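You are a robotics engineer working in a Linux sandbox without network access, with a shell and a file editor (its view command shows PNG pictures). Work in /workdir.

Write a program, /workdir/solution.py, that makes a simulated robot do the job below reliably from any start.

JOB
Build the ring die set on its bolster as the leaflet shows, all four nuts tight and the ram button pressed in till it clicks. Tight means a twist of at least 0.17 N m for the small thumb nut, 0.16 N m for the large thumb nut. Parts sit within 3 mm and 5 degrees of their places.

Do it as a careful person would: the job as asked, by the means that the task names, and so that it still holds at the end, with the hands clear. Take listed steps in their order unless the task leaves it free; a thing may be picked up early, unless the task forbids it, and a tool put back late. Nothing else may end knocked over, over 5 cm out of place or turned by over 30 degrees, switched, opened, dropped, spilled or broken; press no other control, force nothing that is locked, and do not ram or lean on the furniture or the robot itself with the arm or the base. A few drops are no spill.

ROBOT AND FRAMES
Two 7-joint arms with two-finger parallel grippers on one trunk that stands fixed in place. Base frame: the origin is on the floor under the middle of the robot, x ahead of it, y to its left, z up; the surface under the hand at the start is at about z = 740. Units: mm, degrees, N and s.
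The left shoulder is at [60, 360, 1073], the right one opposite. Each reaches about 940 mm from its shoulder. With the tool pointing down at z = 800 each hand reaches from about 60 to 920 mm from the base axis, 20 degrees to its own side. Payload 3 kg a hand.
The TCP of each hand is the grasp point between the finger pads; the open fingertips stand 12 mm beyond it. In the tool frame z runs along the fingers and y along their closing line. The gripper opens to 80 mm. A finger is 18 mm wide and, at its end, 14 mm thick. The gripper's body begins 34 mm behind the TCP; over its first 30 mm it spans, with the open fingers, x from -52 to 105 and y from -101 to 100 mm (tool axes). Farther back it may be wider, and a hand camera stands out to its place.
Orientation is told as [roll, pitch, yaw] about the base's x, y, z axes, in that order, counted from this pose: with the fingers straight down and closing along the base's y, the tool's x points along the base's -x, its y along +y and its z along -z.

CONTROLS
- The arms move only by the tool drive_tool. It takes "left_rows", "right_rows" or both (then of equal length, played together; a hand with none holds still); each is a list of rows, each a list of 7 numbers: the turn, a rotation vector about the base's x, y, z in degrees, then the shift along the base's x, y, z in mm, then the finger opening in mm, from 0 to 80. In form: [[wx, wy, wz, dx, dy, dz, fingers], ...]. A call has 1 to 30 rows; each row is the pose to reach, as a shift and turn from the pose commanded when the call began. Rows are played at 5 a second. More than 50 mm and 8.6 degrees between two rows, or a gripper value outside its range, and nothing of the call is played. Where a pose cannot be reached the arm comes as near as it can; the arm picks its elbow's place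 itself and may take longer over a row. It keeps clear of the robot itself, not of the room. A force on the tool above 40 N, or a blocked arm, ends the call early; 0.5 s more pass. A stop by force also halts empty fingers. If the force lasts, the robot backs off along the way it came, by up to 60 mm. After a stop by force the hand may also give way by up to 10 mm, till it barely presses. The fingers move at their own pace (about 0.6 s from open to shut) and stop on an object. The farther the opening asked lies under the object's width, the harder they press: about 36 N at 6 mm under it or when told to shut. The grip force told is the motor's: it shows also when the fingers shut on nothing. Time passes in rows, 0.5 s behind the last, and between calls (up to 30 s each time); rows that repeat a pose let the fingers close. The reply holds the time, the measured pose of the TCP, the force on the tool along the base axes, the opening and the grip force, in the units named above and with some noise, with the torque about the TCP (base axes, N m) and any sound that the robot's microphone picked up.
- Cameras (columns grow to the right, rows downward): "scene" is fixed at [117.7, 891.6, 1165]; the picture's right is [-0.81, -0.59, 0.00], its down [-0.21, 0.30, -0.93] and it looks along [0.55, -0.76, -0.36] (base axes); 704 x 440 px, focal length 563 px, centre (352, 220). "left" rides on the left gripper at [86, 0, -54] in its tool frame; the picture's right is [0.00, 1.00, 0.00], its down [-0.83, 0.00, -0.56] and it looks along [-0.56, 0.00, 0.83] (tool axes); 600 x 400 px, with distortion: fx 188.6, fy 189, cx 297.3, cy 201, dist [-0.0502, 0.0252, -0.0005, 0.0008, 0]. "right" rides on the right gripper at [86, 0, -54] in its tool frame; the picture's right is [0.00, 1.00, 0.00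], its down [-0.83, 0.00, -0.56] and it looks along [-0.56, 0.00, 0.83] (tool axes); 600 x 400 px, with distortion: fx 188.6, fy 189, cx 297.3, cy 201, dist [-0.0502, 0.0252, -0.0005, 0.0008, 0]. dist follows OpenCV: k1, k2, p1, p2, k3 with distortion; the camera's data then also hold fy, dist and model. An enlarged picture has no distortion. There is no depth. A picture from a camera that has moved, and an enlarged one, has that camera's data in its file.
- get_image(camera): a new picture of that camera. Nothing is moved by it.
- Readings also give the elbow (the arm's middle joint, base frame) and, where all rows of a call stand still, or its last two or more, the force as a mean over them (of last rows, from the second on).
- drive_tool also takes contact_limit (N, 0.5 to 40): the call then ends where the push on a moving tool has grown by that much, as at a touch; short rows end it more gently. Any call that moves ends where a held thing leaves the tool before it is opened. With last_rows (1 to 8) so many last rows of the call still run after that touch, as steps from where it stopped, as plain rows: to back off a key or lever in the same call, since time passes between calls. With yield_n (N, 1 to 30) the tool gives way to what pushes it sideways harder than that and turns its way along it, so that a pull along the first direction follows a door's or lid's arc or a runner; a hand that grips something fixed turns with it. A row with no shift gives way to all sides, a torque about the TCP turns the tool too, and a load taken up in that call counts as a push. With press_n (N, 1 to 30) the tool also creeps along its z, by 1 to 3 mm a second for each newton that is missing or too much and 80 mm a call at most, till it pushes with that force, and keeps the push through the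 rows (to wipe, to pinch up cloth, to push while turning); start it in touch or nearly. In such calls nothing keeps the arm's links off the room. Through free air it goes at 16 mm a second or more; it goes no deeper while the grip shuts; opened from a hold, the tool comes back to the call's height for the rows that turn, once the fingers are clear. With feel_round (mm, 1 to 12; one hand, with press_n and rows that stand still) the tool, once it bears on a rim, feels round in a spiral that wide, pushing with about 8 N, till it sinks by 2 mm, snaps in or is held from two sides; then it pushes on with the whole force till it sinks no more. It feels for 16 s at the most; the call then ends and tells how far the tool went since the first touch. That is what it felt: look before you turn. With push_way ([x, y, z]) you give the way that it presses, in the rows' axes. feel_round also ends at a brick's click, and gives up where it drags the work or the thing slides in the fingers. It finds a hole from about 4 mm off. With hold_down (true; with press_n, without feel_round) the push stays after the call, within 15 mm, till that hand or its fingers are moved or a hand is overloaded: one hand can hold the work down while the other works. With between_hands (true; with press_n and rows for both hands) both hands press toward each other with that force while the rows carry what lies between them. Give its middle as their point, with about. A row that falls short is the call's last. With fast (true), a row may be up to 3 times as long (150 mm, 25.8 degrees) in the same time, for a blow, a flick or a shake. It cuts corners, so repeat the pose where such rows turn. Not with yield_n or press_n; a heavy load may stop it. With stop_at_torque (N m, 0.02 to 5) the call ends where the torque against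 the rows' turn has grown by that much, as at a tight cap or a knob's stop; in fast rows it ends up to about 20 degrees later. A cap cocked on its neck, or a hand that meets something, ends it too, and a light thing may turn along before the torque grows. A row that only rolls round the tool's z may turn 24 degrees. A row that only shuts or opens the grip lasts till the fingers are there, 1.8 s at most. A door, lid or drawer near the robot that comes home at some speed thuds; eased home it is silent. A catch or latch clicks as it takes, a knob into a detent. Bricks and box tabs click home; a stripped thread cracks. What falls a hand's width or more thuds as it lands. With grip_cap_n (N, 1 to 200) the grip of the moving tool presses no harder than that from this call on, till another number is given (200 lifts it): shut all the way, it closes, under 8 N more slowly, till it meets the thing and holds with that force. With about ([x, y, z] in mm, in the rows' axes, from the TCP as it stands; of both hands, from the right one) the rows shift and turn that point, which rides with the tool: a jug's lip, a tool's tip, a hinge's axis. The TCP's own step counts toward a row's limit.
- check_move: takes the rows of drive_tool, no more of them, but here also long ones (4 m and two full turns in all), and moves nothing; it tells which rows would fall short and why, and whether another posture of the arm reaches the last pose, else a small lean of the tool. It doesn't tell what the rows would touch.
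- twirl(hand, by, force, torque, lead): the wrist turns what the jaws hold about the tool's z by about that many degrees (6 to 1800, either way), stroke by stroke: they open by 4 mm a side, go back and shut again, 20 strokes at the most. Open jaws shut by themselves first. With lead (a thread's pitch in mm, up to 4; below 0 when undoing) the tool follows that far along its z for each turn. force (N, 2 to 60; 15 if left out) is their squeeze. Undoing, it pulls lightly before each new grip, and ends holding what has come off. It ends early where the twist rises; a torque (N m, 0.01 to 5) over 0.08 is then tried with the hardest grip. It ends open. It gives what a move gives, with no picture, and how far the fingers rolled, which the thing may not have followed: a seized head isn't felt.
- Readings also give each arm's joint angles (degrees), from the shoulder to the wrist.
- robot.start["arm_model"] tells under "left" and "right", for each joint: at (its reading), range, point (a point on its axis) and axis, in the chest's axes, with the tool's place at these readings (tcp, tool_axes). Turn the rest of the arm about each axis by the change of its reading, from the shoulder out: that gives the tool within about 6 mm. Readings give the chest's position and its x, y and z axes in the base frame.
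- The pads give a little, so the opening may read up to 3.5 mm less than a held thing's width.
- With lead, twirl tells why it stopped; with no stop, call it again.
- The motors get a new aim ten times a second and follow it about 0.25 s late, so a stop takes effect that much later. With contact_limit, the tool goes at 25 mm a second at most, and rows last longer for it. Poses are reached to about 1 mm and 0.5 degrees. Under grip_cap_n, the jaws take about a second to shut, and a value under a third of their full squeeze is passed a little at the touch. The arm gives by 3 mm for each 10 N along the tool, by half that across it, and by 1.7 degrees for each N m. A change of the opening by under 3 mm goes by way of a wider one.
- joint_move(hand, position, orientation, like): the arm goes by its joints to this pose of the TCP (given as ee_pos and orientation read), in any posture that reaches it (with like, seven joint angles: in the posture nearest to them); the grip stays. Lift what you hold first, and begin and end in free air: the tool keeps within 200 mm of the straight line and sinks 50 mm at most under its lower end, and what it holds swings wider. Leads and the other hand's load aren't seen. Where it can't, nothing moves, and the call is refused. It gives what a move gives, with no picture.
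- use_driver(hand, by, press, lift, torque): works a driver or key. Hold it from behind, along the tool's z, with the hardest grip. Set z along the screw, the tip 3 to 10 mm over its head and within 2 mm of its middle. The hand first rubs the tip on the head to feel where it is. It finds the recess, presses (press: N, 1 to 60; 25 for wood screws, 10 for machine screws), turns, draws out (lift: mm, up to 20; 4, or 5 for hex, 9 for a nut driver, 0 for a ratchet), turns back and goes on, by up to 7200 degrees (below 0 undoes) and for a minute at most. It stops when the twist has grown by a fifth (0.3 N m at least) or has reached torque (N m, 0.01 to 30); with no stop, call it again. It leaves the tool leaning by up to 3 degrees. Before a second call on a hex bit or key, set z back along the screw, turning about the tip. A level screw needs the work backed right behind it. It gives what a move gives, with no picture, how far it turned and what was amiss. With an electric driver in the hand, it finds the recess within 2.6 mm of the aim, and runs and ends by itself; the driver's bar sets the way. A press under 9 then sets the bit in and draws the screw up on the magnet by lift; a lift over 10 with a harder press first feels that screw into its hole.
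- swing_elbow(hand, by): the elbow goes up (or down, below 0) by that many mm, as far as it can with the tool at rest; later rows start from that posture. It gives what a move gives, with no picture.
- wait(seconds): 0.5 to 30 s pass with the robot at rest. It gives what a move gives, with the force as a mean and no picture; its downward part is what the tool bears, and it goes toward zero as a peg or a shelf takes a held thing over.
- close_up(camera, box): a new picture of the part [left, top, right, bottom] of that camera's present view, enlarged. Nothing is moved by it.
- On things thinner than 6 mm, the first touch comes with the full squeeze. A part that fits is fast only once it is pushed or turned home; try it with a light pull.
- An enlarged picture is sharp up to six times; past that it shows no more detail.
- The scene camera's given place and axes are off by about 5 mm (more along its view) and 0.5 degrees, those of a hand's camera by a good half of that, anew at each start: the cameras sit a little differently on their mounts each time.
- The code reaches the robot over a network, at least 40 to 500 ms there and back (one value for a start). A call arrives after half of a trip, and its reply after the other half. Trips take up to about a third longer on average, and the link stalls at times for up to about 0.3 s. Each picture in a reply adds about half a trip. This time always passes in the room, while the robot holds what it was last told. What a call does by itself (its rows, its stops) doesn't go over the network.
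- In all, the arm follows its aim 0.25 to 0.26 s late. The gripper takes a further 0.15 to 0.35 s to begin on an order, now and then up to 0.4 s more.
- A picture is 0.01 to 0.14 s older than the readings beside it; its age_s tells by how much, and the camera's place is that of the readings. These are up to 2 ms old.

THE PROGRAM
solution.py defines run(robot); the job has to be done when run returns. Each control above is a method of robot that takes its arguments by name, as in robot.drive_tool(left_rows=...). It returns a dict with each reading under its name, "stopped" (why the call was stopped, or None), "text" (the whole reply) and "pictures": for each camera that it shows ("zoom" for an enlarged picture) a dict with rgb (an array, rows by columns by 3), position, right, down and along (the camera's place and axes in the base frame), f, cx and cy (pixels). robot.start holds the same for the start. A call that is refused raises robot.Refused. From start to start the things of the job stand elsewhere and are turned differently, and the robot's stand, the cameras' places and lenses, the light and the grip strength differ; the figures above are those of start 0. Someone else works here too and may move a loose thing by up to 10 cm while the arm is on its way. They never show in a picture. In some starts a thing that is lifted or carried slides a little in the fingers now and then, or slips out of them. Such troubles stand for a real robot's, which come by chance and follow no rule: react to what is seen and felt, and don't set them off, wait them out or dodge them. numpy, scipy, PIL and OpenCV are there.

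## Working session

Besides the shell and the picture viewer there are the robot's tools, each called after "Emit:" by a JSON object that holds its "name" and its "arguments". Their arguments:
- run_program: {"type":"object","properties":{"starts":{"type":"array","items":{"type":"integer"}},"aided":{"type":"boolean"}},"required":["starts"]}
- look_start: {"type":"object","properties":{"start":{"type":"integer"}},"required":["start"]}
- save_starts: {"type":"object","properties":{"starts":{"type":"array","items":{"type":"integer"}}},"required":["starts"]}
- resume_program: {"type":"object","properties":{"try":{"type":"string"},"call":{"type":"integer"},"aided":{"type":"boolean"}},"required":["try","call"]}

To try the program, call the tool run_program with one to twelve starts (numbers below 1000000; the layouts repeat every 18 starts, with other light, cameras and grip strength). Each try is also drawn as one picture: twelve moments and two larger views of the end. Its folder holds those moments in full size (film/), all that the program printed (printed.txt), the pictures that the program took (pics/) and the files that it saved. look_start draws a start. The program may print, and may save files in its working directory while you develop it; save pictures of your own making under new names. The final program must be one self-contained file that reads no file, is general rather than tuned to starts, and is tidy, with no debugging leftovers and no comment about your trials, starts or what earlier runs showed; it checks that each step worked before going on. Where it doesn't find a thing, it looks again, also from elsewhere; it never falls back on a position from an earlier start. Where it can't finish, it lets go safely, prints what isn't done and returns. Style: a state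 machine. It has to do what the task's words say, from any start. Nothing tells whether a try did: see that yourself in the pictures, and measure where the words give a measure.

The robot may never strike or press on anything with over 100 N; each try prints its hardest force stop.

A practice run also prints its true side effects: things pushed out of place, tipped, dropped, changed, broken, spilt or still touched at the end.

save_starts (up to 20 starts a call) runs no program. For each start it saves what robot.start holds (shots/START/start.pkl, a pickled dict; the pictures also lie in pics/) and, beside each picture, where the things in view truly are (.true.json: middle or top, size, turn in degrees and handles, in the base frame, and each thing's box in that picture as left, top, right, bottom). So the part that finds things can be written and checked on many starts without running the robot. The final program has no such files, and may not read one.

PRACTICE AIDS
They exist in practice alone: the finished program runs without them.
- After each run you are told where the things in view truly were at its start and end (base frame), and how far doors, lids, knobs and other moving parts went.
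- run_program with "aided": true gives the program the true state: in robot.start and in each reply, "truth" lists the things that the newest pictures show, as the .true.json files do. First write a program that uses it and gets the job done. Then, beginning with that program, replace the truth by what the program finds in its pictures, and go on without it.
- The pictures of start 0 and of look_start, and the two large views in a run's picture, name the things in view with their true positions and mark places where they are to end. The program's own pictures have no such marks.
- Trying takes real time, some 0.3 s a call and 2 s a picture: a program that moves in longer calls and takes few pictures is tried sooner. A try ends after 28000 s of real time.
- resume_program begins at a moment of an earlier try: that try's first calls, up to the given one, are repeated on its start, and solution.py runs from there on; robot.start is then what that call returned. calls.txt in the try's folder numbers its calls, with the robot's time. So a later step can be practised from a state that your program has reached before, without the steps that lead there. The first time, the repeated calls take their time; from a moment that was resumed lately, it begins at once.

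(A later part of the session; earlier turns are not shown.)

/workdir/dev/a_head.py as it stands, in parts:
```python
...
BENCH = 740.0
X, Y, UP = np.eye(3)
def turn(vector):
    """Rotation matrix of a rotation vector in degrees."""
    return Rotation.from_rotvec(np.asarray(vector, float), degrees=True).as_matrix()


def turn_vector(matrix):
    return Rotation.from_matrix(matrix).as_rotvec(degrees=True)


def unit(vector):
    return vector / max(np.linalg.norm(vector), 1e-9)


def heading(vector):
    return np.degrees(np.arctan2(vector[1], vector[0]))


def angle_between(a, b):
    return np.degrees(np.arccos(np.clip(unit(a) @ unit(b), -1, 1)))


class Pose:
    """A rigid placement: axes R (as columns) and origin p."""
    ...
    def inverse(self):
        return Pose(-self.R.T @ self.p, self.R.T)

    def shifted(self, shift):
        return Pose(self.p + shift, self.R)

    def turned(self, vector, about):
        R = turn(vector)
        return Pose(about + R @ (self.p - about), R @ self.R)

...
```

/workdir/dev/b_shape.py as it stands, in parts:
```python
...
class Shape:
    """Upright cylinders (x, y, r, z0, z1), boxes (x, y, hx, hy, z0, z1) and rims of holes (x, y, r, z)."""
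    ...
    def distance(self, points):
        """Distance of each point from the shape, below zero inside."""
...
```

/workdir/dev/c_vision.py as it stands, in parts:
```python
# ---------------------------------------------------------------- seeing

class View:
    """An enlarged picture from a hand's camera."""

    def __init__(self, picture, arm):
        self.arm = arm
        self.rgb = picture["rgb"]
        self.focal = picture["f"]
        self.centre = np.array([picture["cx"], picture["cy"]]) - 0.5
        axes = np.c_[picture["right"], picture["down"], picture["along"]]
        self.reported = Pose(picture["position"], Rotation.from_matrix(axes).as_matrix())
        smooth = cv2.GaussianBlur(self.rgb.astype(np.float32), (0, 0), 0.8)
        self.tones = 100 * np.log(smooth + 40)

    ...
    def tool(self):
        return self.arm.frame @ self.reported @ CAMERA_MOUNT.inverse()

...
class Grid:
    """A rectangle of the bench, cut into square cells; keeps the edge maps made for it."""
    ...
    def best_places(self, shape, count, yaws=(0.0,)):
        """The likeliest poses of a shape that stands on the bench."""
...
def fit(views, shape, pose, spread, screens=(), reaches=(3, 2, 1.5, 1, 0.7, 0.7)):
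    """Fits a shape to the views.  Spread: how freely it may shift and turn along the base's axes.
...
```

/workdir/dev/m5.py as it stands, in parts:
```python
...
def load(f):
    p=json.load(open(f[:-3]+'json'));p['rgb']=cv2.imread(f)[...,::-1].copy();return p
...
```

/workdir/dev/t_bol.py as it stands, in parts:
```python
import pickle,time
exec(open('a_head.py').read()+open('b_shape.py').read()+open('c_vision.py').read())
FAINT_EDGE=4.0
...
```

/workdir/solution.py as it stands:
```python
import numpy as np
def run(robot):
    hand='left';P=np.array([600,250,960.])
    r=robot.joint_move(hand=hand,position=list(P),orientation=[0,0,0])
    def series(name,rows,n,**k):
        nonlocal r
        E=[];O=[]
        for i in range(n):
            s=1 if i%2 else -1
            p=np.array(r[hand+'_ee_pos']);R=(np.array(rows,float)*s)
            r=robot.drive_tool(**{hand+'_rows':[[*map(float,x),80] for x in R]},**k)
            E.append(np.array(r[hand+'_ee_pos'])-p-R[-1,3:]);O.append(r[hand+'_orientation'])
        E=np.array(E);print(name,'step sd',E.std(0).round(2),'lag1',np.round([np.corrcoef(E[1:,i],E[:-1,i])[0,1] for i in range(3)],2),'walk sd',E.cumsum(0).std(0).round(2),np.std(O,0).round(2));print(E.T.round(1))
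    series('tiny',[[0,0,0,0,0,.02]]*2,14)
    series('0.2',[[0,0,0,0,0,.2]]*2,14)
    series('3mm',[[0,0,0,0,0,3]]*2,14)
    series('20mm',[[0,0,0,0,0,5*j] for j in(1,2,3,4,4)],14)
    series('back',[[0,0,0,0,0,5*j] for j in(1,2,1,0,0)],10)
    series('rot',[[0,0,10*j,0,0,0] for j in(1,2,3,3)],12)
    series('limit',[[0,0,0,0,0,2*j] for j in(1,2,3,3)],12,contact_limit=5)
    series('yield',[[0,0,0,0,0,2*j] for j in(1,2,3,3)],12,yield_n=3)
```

```bash
cd /workdir; python3 -c "
import pickle,json
s=pickle.load(open('shots/0/start.pkl','rb'))
print(s.keys())
print(json.dumps(s['arm_model'],default=lambda x:x.tolist())[:3000])
for k,p in s['pictures'].items():
    print(k,{a:(b if a!='rgb' else b.shape) for a,b in p.items()})
"; ls shots/0 shots/0/pics; cat shots/0/pics/*scene*.true.json | head -c 1500
```

```text
dict_keys(['stopped', 'text', 'time', 'left_ee_pos', 'left_orientation', 'left_ft_force', 'left_moment', 'left_finger_gap', 'left_finger_force', 'left_joint angles', 'left_elbow', 'right_ee_pos', 'right_orientation', 'right_ft_force', 'right_moment', 'right_finger_gap', 'right_finger_force', 'right_joint angles', 'right_elbow', 'chest position', 'chest axes', 'pictures', 'arm_model'])
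{"left": {"at": [9.82, -12.02, 6.1, 128.86, 1.42, 63.11, 15.13], "range": [[-164.0, 164.0], [-99.0, 99.0], [-164.0, 164.0], [6.0, 174.0], [-164.0, 164.0], [-33.0, 179.0], [-209.0, 119.0]], "point": [[60.0, 360.0, 0.0], [60.0, 360.0, 0.0], [-4.9, 371.2, 309.1], [72.7, 348.9, 326.2], [438.7, 247.7, 226.0], [438.7, 247.7, 226.0], [523.7, 224.7, 119.0]], "axis": [[0.0, 0.0, -1.0], [0.1706, 0.9853, 0.0], [0.2053, -0.0355, -0.9781], [0.2721, 0.962, 0.0221], [-0.8608, 0.2331, 0.4524], [0.2613, 0.9653, 0.0], [0.0, 0.0, 1.0]], "slides": [false, false, false, false, false, false, false], "tcp": [523.7, 224.7, 19.0], "tool_axes": [[-1.0, 0.0003, 0.0], [0.0003, 1.0, 0.0], [0.0, 0.0, -1.0]]}, "right": {"at": [10.72, -4.65, 5.15, 126.5, 0.49, 58.13, 15.61], "range": [[-164.0, 164.0], [-99.0, 99.0], [-164.0, 164.0], [6.0, 174.0], [-164.0, 164.0], [-33.0, 179.0], [-209.0, 119.0]], "point": [[60.0, -360.0, 0.0], [60.0, -360.0, 0.0], [34.8, -364.8, 315.0], [113.9, -342.3, 321.6], [469.8, -242.2, 189.0], [469.8, -242.2, 189.0], [554.5, -218.5, 82.0]], "axis": [[0.0, 0.0, 1.0], [-0.186, 0.9825, 0.0], [-0.0797, -0.0151, 0.9967], [-0.2732, 0.9619, -0.0073], [0.818, 0.2283, -0.528], [-0.2688, 0.9632, 0.0], [0.0001, 0.0, -1.0]], "slides": [false, false, false, false, false, false, false], "tcp": [554.6, -218.5, -18.0], "tool_axes": [[-1.0, 0.0003, -0.0001], [0.0003, 1.0, 0.0], [0.0001, 0.0, -1.0]]}}
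scene {'position': array([ 117.7,  891.6, 1165. ]), 'right': array([-0.8108, -0.5853,  0.    ]), 'down': array([-0.2132,  0.2953, -0.9313]), 'along': array([ 0.5451, -0.7551, -0.3642]), 'f': 562.6, 'cx': 352.0, 'cy': 220.0, 'age_s': 0.085, 'rgb': (440, 704, 3)}
right {'position': array([ 468.4, -219.1, 1108.5]), 'right': array([ 9.e-04,  1.e+00, -1.e-03]), 'down': array([ 8.260e-01, -2.000e-04,  5.637e-01]), 'along': array([ 0.5637, -0.0013, -0.826 ]), 'f': 188.6, 'cx': 297.3, 'cy': 201.0, 'fy': 189.0, 'dist': array([-0.0502,  0.0252, -0.0005,  0.0008,  0.    ]), 'model': 'radial', 'age_s': 0.088, 'rgb': (400, 600, 3)}
left {'position': array([ 438.3,  224.5, 1146.6]), 'right': array([ 7.0e-04,  1.0e+00, -1.3e-03]), 'down': array([8.258e-01, 1.000e-04, 5.639e-01]), 'along': array([ 0.5639, -0.0015, -0.8258]), 'f': 188.6, 'cx': 297.3, 'cy': 201.0, 'fy': 189.0, 'dist': array([-0.0502,  0.0252, -0.0005,  0.0008,  0.    ]), 'model': 'radial', 'age_s': 0.079, 'rgb': (400, 600, 3)}
shots/0:
pics
start.pkl

shots/0/pics:
000_left.json
000_left.png
000_left.true.json
000_right.json
000_right.png
000_right.true.json
000_scene.json
000_scene.png
000_scene.true.json
{"time_s": 0.0, "things": [{"name": "core rod", "centre": [774.0, 157.0, 779.0], "size": [22.0, 21.0, 79.0], "yaw": 131.0, "tilt": 0, "foot_top_z": [740.0, 819.0], "box": [294, 201, 306, 242]}, {"name": "pressure pad", "centre": [585.0, -55.0, 745.0], "size": [34.0, 34.0, 10.0], "yaw": -176.0, "tilt": 0, "foot_top_z": [740.0, 750.0], "box": [432, 221, 450, 231]}, {"name": "lower punch", "centre": [550.0, 169.0, 765.0], "size": [30.0, 30.0, 50.0], "yaw": 115.0, "tilt": 0, "foot_top_z": [740.0, 790.0], "box": [388, 245, 406, 278]}, {"name": "clamp strap", "centre": [449.0, 154.0, 744.0], "size": [34.0, 120.0, 8.0], "yaw":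 -10.0, "tilt": 0, "foot_top_z": [740.0, 748.0], "box": [424, 268, 487, 304]}, {"name": "die spring", "centre": [724.0, -150.0, 761.0], "size": [28.0, 28.0, 42.0], "yaw": 67.0, "tilt": 0, "foot_top_z": [740.0, 782.0], "box": [399, 182, 412, 203]}, {"name": "guide bush", "centre": [642.0, -312.0, 748.0], "size": [30.0, 30.0, 17.0], "yaw": -84.0, "tilt": 0, "foot_top_z": [740.0, 757.0], "box": [464, 182, 476, 192]}, {"name": "stop collar", "centre": [797.0, 100.0, 757.0], "size": [30.0, 30.0, 35.0], "yaw": -147.0, "tilt": 0, "foot_top_z": [740.0, 775.0], "box": [302, 210, 317, 231]}, {"name": "die spring", "centre": [746.0, 5.0, 761.0], "size": [28.0, 28.0, 42.0], "yaw": 35.0, "tilt": 0, "foot_top_z": [740.0, 782.0], "box": [352, 199, 365, 222]}, {"name": "guide bush", "centre": [634.0, 0.0, 748.0], "size": [30.0, 30.0, 17.0], "yaw": 70.0, "tilt": 0, "foot_top_z"
```

```bash
cd /workdir; ls runs/003_start0 runs/003_start0/pics runs/004_start0/pics runs/002_start0/pics | head -100; python3 - <<'E'
import json,pickle,numpy as np
B=pickle.load(open('dev/bol.pkl','rb'))
for i in range(18):
    T={}
    for c in ['scene','left','right']:
        for t in json.load(open(f'shots/{i}/pics/000_{c}.true.json'))['things']:
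            T[(t['name'],tuple(t['centre']))]=t
    print(i,B[i][0][:2].round(),'; '.join(f"{k[0].split()[0][:2]}{k[0].split()[-1][:3]} {int(k[1][0])},{int(k[1][1])}" for k,t in sorted(T.items())))
E
```

```text
runs/002_start0/pics:
000_left.json
000_left.png
000_right.json
000_right.png
000_scene.json
000_scene.png
001_zoom.json
001_zoom.png
002_zoom.json
002_zoom.png
003_zoom.json
003_zoom.png
004_zoom.json
004_zoom.png
005_zoom.json
005_zoom.png
006_zoom.json
006_zoom.png
007_zoom.json
007_zoom.png
008_zoom.json
008_zoom.png
009_zoom.json
009_zoom.png

runs/003_start0:
calls.txt
film
film.png
pics
printed.txt
solution.py

runs/003_start0/pics:
000_left.json
000_left.png
000_right.json
000_right.png
000_scene.json
000_scene.png
002_left.json
002_left.png
005_left.json
005_left.png
007_left.json
007_left.png

runs/004_start0/pics:
000_left.json
000_left.png
000_right.json
000_right.png
000_scene.json
000_scene.png
002_zoom.json
002_zoom.png
003_zoom.json
003_zoom.png
004_zoom.json
004_zoom.png
005_zoom.json
005_zoom.png
006_zoom.json
006_zoom.png
007_zoom.json
007_zoom.png
010_left.json
010_left.png
011_zoom.json
011_zoom.png
012_zoom.json
012_zoom.png
013_zoom.json
013_zoom.png
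0 [663. 139.] clstr 449,154; corod 774,157; dipla 663,322; dispr 724,-150; dispr 746,5; gubus 634,0; gubus 642,-312; lopun 550,169; prpad 585,-55; rabut 737,-255; ridie 685,-74; smnut 504,-71; stcol 609,-209; stcol 797,100; topla 540,490; uppun 787,-53
1 [614.  83.] clstr 676,238; corod 465,-46; dipla 506,235; dispr 555,-170; dispr 678,-53; gubus 405,-155; gubus 788,-168; lopun 486,94; prpad 487,7; rabut 622,-275; ridie 684,-167; smnut 779,-274; stcol 425,89; stcol 732,36; topla 464,492; uppun 667,-103
2 [612.  87.] clstr 734,227; corod 702,109; dipla 417,349; dispr 582,-291; dispr 789,-155; gubus 785,-69; gubus 868,-366; lopun 673,-151; prpad 401,-74; rabut 659,-293; ridie 608,-202; smnut 469,-57; stcol 502,61; stcol 538,-177; topla 711,381; uppun 532,-110
3 [614.  87.] clstr 536,235; corod 658,-432; dipla 736,175; dispr 404,-151; dispr 520,7; gubus 397,76; gubus 723,-201; lopun 435,-273; prpad 695,-273; rabut 522,-239; ridie 490,95; smnut 751,3; stcol 535,-90; stcol 717,-88; topla 739,444; uppun 791,-193
4 [616.  37.] clstr 654,209; corod 502,-65; dipla 482,268; dispr 542,-126; dispr 768,-185; gubus 342,-74; gubus 659,-229; lopun 441,51; prpad 550,-231; rabut 550,-347; ridie 522,52; smnut 616,-146; stcol 707,72; stcol 851,-328; topla 697,425; uppun 796,-236
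5 [612. -12.] clstr 889,294; corod 804,-344; dipla 655,246; dispr 486,-258; dispr 643,-295; gubus 431,-348; gubus 474,-15; lopun 587,-349; prpad 534,-162; rabut 576,-439; ridie 446,-174; smnut 746,-18; stcol 650,-158; stcol 682,-226; topla 610,432; uppun 620,-234
6 [613.  84.] clstr 663,275; corod 721,-178; dipla 418,269; dispr 666,-51; dispr 732,126; gubus 607,-116; gubus 750,-376; lopun 466,128; prpad 898,-174; rabut 582,-228; ridie 656,-315; smnut 457,-154; stcol 510,-69; stcol 550,-320; topla 556,443; uppun 470,-277
7 [667.  33.] clstr 655,178; corod 473,-127; dipla 620,287; dispr 558,-102; dispr 578,-340; gubus 651,-94; gubus 690,-325; lopun 741,-126; prpad 798,-293; rabut 577,-397; ridie 778,30; smnut 830,-239; stcol 496,-61; stcol 556,-200; topla 888,447; uppun 636,-154
8 [ 616. -116.] clstr 451,-40; corod 648,-219; dipla 843,268; dispr 742,-187; dispr 870,-317; gubus 485,-220; gubus 739,-342; lopun 420,-272; prpad 489,-127; rabut 590,-540; ridie 759,-22; smnut 855,-414; stcol 486,-428; stcol 584,-339; topla 532,314; uppun 770,-533
9 [614.  83.] clstr 613,281; corod 736,-259; dipla 495,475; dispr 522,-314; dispr 525,-44; gubus 448,157; gubus 825,-208; lopun 439,-134; prpad 575,-389; rabut 666,-360; ridie 616,-209; smnut 732,-43; stcol 647,-68; stcol 716,70; topla 718,507; uppun 550,-160
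10 [613. 189.] clstr 441,219; corod 488,168; dipla 550,436; dispr 404,-59; dispr 823,-61; gubus 561,-268; gubus 753,145; lopun 618,-37; prpad 499,41; rabut 609,-196; ridie 465,107; smnut 757,-156; stcol 507,-90; stcol 749,-274; topla 626,657; uppun 681,-32
11 [614.  81.] clstr 752,67; corod 372,-22; dipla 373,198; dispr 482,-347; dispr 642,-88; gubus 511,155; gubus 857,-255; lopun 583,-53; prpad 688,-263; rabut 552,-227; ridie 735,-422; smnut 781,-240; stcol 382,-241; stcol 638,-152; topla 703,255; uppun 758,-192
12 [618. 182.] clstr 731,364; corod 798,-100; dipla 658,520; dispr 468,-20; dispr 748,42; gubus 576,-206; gubus 693,-138; lopun 528,-139; prpad 409,-35; rabut 658,-200; ridie 447,221; smnut 622,14; stcol 370,-125; stcol 804,-193; topla 499,368; uppun 545,-2
13 [710. 137.] clstr 507,209; corod 916,-219; dipla 781,415; dispr 767,9; dispr 861,-158; gubus 572,-251; gubus 610,219; lopun 707,-24; prpad 489,100; rabut 794,-278; ridie 481,-192; smnut 553,-52; stcol 638,0; stcol 841,28; topla 567,523; uppun 696,-209
14 [667. 133.] clstr 472,202; corod 870,-224; dipla 812,550; dispr 520,33; dispr 633,-12; gubus 673,-99; gubus 805,138; lopun 532,210; prpad 553,-306; rabut 766,-126; ridie 694,-33; smnut 566,-17; stcol 461,60; stcol 657,-341; topla 627,506; uppun 568,-85
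15 [617.  34.] clstr 434,68; corod 467,-328; dipla 543,234; dispr 742,-39; dispr 783,-227; gubus 668,-277; gubus 873,-273; lopun 690,-209; prpad 497,130; rabut 618,-368; ridie 842,-175; smnut 765,26; stcol 414,4; stcol 740,123; topla 550,439; uppun 756,-417
16 [662.  85.] clstr 800,469; corod 564,10; dipla 722,279; dispr 767,-71; dispr 826,-193; gubus 524,-342; gubus 718,-70; lopun 580,-117; prpad 638,-115; rabut 662,-318; ridie 766,-414; smnut 662,-56; stcol 633,-223; stcol 839,-367; topla 516,335; uppun 479,-17
17 [668.  32.] clstr 828,402; corod 959,-308; dipla 439,123; dispr 440,-398; dispr 477,-190; gubus 488,-50; gubus 674,-103; lopun 801,-24; prpad 801,81; rabut 732,-260; ridie 746,-460; smnut 733,-339; stcol 416,-66; stcol 722,-395; topla 590,338; uppun 747,-176
```

View /workdir/pics/scenes0.png

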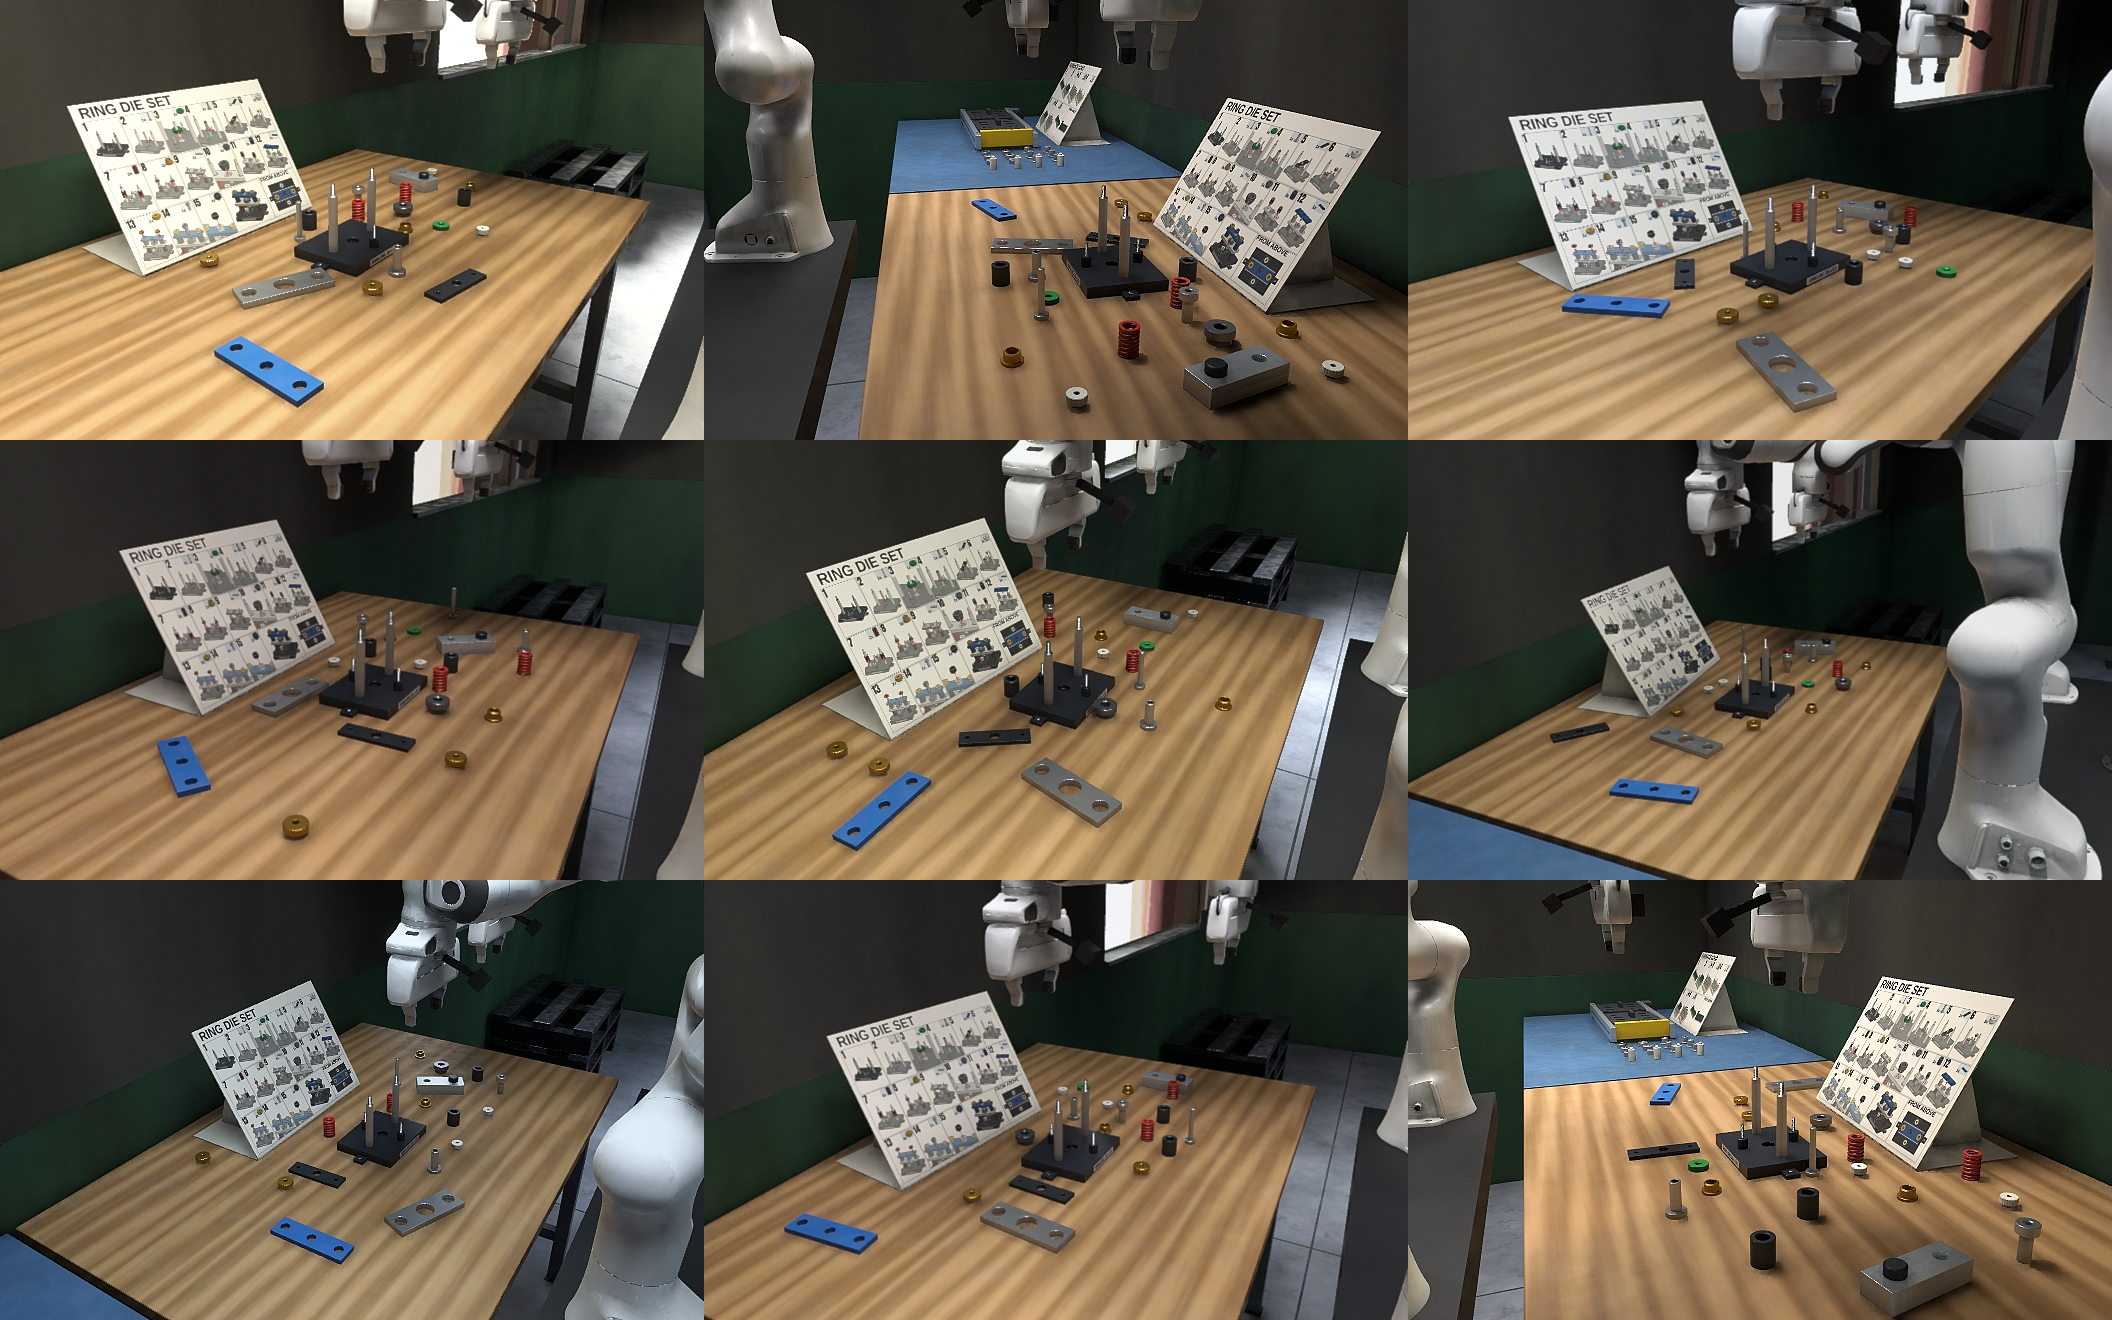

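```bash
cd /workdir/dev; cat > d_arm.py <<'E'
# ---------------------------------------------------------------- the arms

FINGERS_DOWN = np.diag([-1.0, 1.0, -1.0])
WIDE_OPEN = 80.0


def tool_pose(place, yaw=0.0, lean=(0, 0, 0)):
    """Pose of a tool that is turned by yaw and then leant by a rotation vector."""
    return Pose(place, turn(lean) @ turn(UP * yaw) @ FINGERS_DOWN)


def lean_of(tool):
    return unit(np.cross(-UP, tool.axis)) * angle_between(-UP, tool.axis)


def camera_pose(picture):
    axes = np.c_[picture["right"], picture["down"], picture["along"]]
    return Pose(picture["position"], Rotation.from_matrix(axes).as_matrix())


class Arm:
    """One arm with its gripper and camera.

    The arm's readings are a little off; frame takes them to the bench's frame, in which all
    poses outside this class are given.
    """

    def __init__(self, robot, side):
        self.robot, self.side = robot, side
        self.sign = 1 if side == "left" else -1
        self.shoulder = np.add(robot.start["chest position"], robot.start["arm_model"][side]["point"][0])
        self.frame, self.mount_error = Pose(), Pose()
        self.note(robot.start)
        self.lens = robot.start["pictures"][side]
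        self.mount = self.reading.inverse() @ camera_pose(self.lens)
        self.command, self.doubt = self.reading, 1.0
        self.opening = WIDE_OPEN

    def note(self, reply):
        read = {key[len(self.side) + 1:]: value for key, value in reply.items() if key.startswith(self.side)}
        axes = Rotation.from_euler("xyz", read["orientation"], degrees=True).as_matrix()
        self.reading = Pose(read["ee_pos"], axes @ FINGERS_DOWN)
        self.force = np.array(read.get("mean force", read["ft_force"]))
        self.moment = np.array(read["moment"])
        self.gap = read["finger_gap"]
        self.reply = reply

    @property
    def pose(self):
        return self.frame @ self.reading

    @property
    def aim(self):
        return self.frame @ self.command

    def bearing(self, place):
        return heading(place - self.shoulder)

    def wrist_turn(self, tool):
        """How far the last joint stands from the middle of its range."""
        yaw = heading((turn(-lean_of(tool)) @ tool.R @ FINGERS_DOWN)[:, 0])
        return (yaw - self.bearing(tool.p) + 45 * self.sign + 180) % 360 - 180

    def yaw(self, tool):
        return self.wrist_turn(tool) + self.bearing(tool.p) - 45 * self.sign

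    def line(self, start, goal, step=45.0):
        """Poses of the rows that lead straight from start to goal, easing in and out."""
        first, last = (np.r_[t.p, self.yaw(t), lean_of(t)] for t in (start, goal))
        change = last - first
        rows = max(np.linalg.norm(change[:3]) / step, (abs(change[3]) + np.linalg.norm(change[4:])) / 8, 1)
        paces = np.ones(int(np.ceil(rows)) + (rows > 2))
        paces[[0, -1]] = 0.5
        between = first + np.outer(np.cumsum(paces) / paces.sum(), change)
        return [tool_pose(q[:3], q[3], q[4:]) for q in between]

    def route(self, *goals, step=45.0):
        return [pose for start, goal in zip((self.aim, *goals), goals) for pose in self.line(start, goal, step)]

    def drive(self, poses, openings=None, **options):
        """Plays poses and finger openings as rows.  Returns why it was stopped, or None."""
        back = self.frame.inverse()
        todo = list(zip((back @ p for p in poses), np.broadcast_to(
            self.opening if openings is None else openings, len(poses))))
        while todo:
            rows = []
            for pose, opening in todo[:30]:
                swing = turn_vector(pose.R @ self.command.R.T)
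                if np.linalg.norm(swing) > 170:
                    break
                rows.append([float(v) for v in (*swing, *(pose.p - self.command.p), opening)])
            self.note(self.robot.drive_tool(**{self.side + "_rows": rows}, **options))
            self.command, self.opening = todo[len(rows) - 1]
            del todo[:len(rows)]
            if self.reply["stopped"]:
                self.lose_track()
                return self.reply["stopped"]
            self.keep_track()
        return None

    def lose_track(self):
        self.command, self.doubt = self.reading, 2.0

    def keep_track(self):
        """The readings scatter about the commanded pose; in free air they refine what is known of it."""
        miss = self.reading.p - self.command.p
        if np.linalg.norm(self.force) < 4:
            if np.linalg.norm(miss) > 5:
                self.lose_track()
                return
            share = self.doubt / (self.doubt + 1)
            self.command = self.command.shifted(share * miss).turned(
                share * turn_vector(self.reading.R @ self.command.R.T), self.command.p + share * miss)
            self.doubt = self.doubt * (1 - share) + 0.005

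    def go(self, *goals, opening=None, step=45.0, **options):
        return self.drive(self.route(*goals, step=step) + [goals[-1]], opening, **options)

    def picture(self, box):
        reply = self.robot.close_up(camera=self.side, box=[int(round(v)) for v in box])
        return View(reply["pictures"]["zoom"], self)

    def look(self, points):
        """An enlarged picture that takes in the points."""
        local = (self.pose @ self.mount).inverse()(points)
        ray = local[:, :2] / np.maximum(local[:, 2:], 20)
        ray *= 1 + self.lens["dist"][0] * np.minimum((ray ** 2).sum(1, keepdims=True), 1) / 2
        pixels = ray * self.lens["f"] + (self.lens["cx"], self.lens["cy"])
        whole = np.array(self.lens["rgb"].shape[1::-1])
        half = whole * np.clip(np.max((np.ptp(pixels, axis=0) + 12) / whole), 1 / 6, 1) / 2
        middle = np.clip((pixels.min(0) + pixels.max(0)) / 2, half, whole - half)
        return self.picture([*(middle - half), *(middle + half)])

    def facing(self, target, distance, yaw, lean=0.0):
        """Tool pose, leant forward by lean, whose camera sees the target from that distance."""
        tool = tool_pose((0, 0, 0), yaw, turn(UP * yaw) @ Y * -lean)
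        camera = tool @ self.mount
        return tool.shifted(target - camera(distance * unit(np.array([0, -0.15, 1]))))

E
python3 - <<'E'
import re
s=open('c_vision.py').read()
s=s.replace('''        axes = np.c_[picture["right"], picture["down"], picture["along"]]
        self.reported = Pose(picture["position"], Rotation.from_matrix(axes).as_matrix())
''','''        self.reported = camera_pose(picture)
''').replace("CAMERA_MOUNT.inverse()","self.arm.mount.inverse()").replace('''# ---------------------------------------------------------------- seeing
''','''# ---------------------------------------------------------------- seeing

FAINT_EDGE = 4.0

''')
open('c_vision.py','w').write(s)
E
cat > x_collect.py <<'E'
import pickle
def mk():
    cyl=[];box=[(0,0,68,85,0,20)]
    for s in(1,-1):
        cyl+=[(0,s*58,8,20,121),(0,s*58,3.85,121,141.5),(s*46,0,8.8,20,38),(s*46,0,2.8,38,61)];box.append((0,s*96,12,11,0,8))
    return Shape(cyl,box,[(0,0,11.6,20)])
B=mk()
def run(robot):
    arms=[Arm(robot,s) for s in('left','right')]
    log=[];views=[]
    def keep(tag,a,v):
        log.append((tag,a.side,dict(rgb=v.rgb,f=v.focal,cx=v.centre[0]+.5,cy=v.centre[1]+.5,position=v.reported.p,right=v.reported.R[:,0],down=v.reported.R[:,1],along=v.reported.R[:,2]),{k:x for k,x in a.reply.items() if k not in('pictures','text')}))
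        return v
    def park(a): a.go(tool_pose((420,480*a.sign,BENCH+320),0))
    park(arms[1])
    for a in arms:
        for i,x in enumerate((440,580,720)):
            for y in (100,300,500)[::(1 if (i%2==0)==(a.sign>0) else -1)]:
                st=a.go(tool_pose((x,y*a.sign,BENCH+326)))
                if st: print('stop',st)
                views.append(keep('survey',a,a.picture([150,30,450,230])))
        park(a)
    g=Grid(views,(330,-450),(950,550),3)
    c=g.best_places(Shape(boxes=B.boxes[:1]),4,np.arange(-90,90,3.))
    r=sorted([fit(views,B,p,[9,9,0,0,0,9],reaches=(8,6,4,3,2)) for p in c],key=lambda a:-a[1])
    bol=r[0][0];print(bol.p.round(),[round(s,2) for _,s in r])
    pts=bol([(x,y,0) for x in(-68,68) for y in(-105,105)]+[(0,y,141) for y in(-58,58)])
    for a in arms:
        b=a.bearing(bol.p);mid=bol((0,0,50))
        if a.sign>0:
            a.go(tool_pose(bol((-150,0,330)),0,(0,-30,0)));keep('leaflet',a,a.picture([75,0,525,300]))
        for dist,yaw,lean in((330,b,0),(250,b+65,0),(300,b+35,20),(250,b,-15),(300,b-35,20),(250,b-65,0)):
            t=a.facing(mid,dist,yaw,lean)
            st=a.go(t)
            if st or np.linalg.norm(a.pose.p-t.p)>3: print('stop',a.side,dist,yaw,lean,st,(a.pose.p-t.p).round(1))
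            keep('cal',a,a.look(pts))
        park(a)
    pickle.dump(dict(log=log,start={k:v for k,v in robot.start.items()},bol=(bol.p,bol.R)),open('data.pkl','wb'))
E
cat a_head.py b_shape.py c_vision.py d_arm.py x_collect.py > ../solution.py
python3 - <<'E'
import pickle
exec(open('../solution.py').read())
class R: start=pickle.load(open('../shots/0/start.pkl','rb'))
a=Arm(R,'left');print(a.mount.p,a.shoulder)
for dist,yaw,lean in((330,0,0),(250,65,0),(300,35,20),(250,0,-15)):
    t=a.facing(np.array([600,0,790.]),dist,yaw,lean);print(t.p-[600,0,740],t.axis,len(a.route(t)))
E
```

```text
[ 85.6  -0.2 -54.5] [  60.   359.9 1072.8]
[-58.00827202   0.69060448 292.61348592] [ 0.  0. -1.] 7
[-10.32037847 -20.77943645 220.58597418] [ 0.  0. -1.] 10
[-95.37792091 -65.99571384 237.22588414] [ 0.2801665   0.19617469 -0.93969262] 8
[ 21.74707481   0.57167006 220.77648465] [-0.25881905  0.         -0.96592583] 8
```

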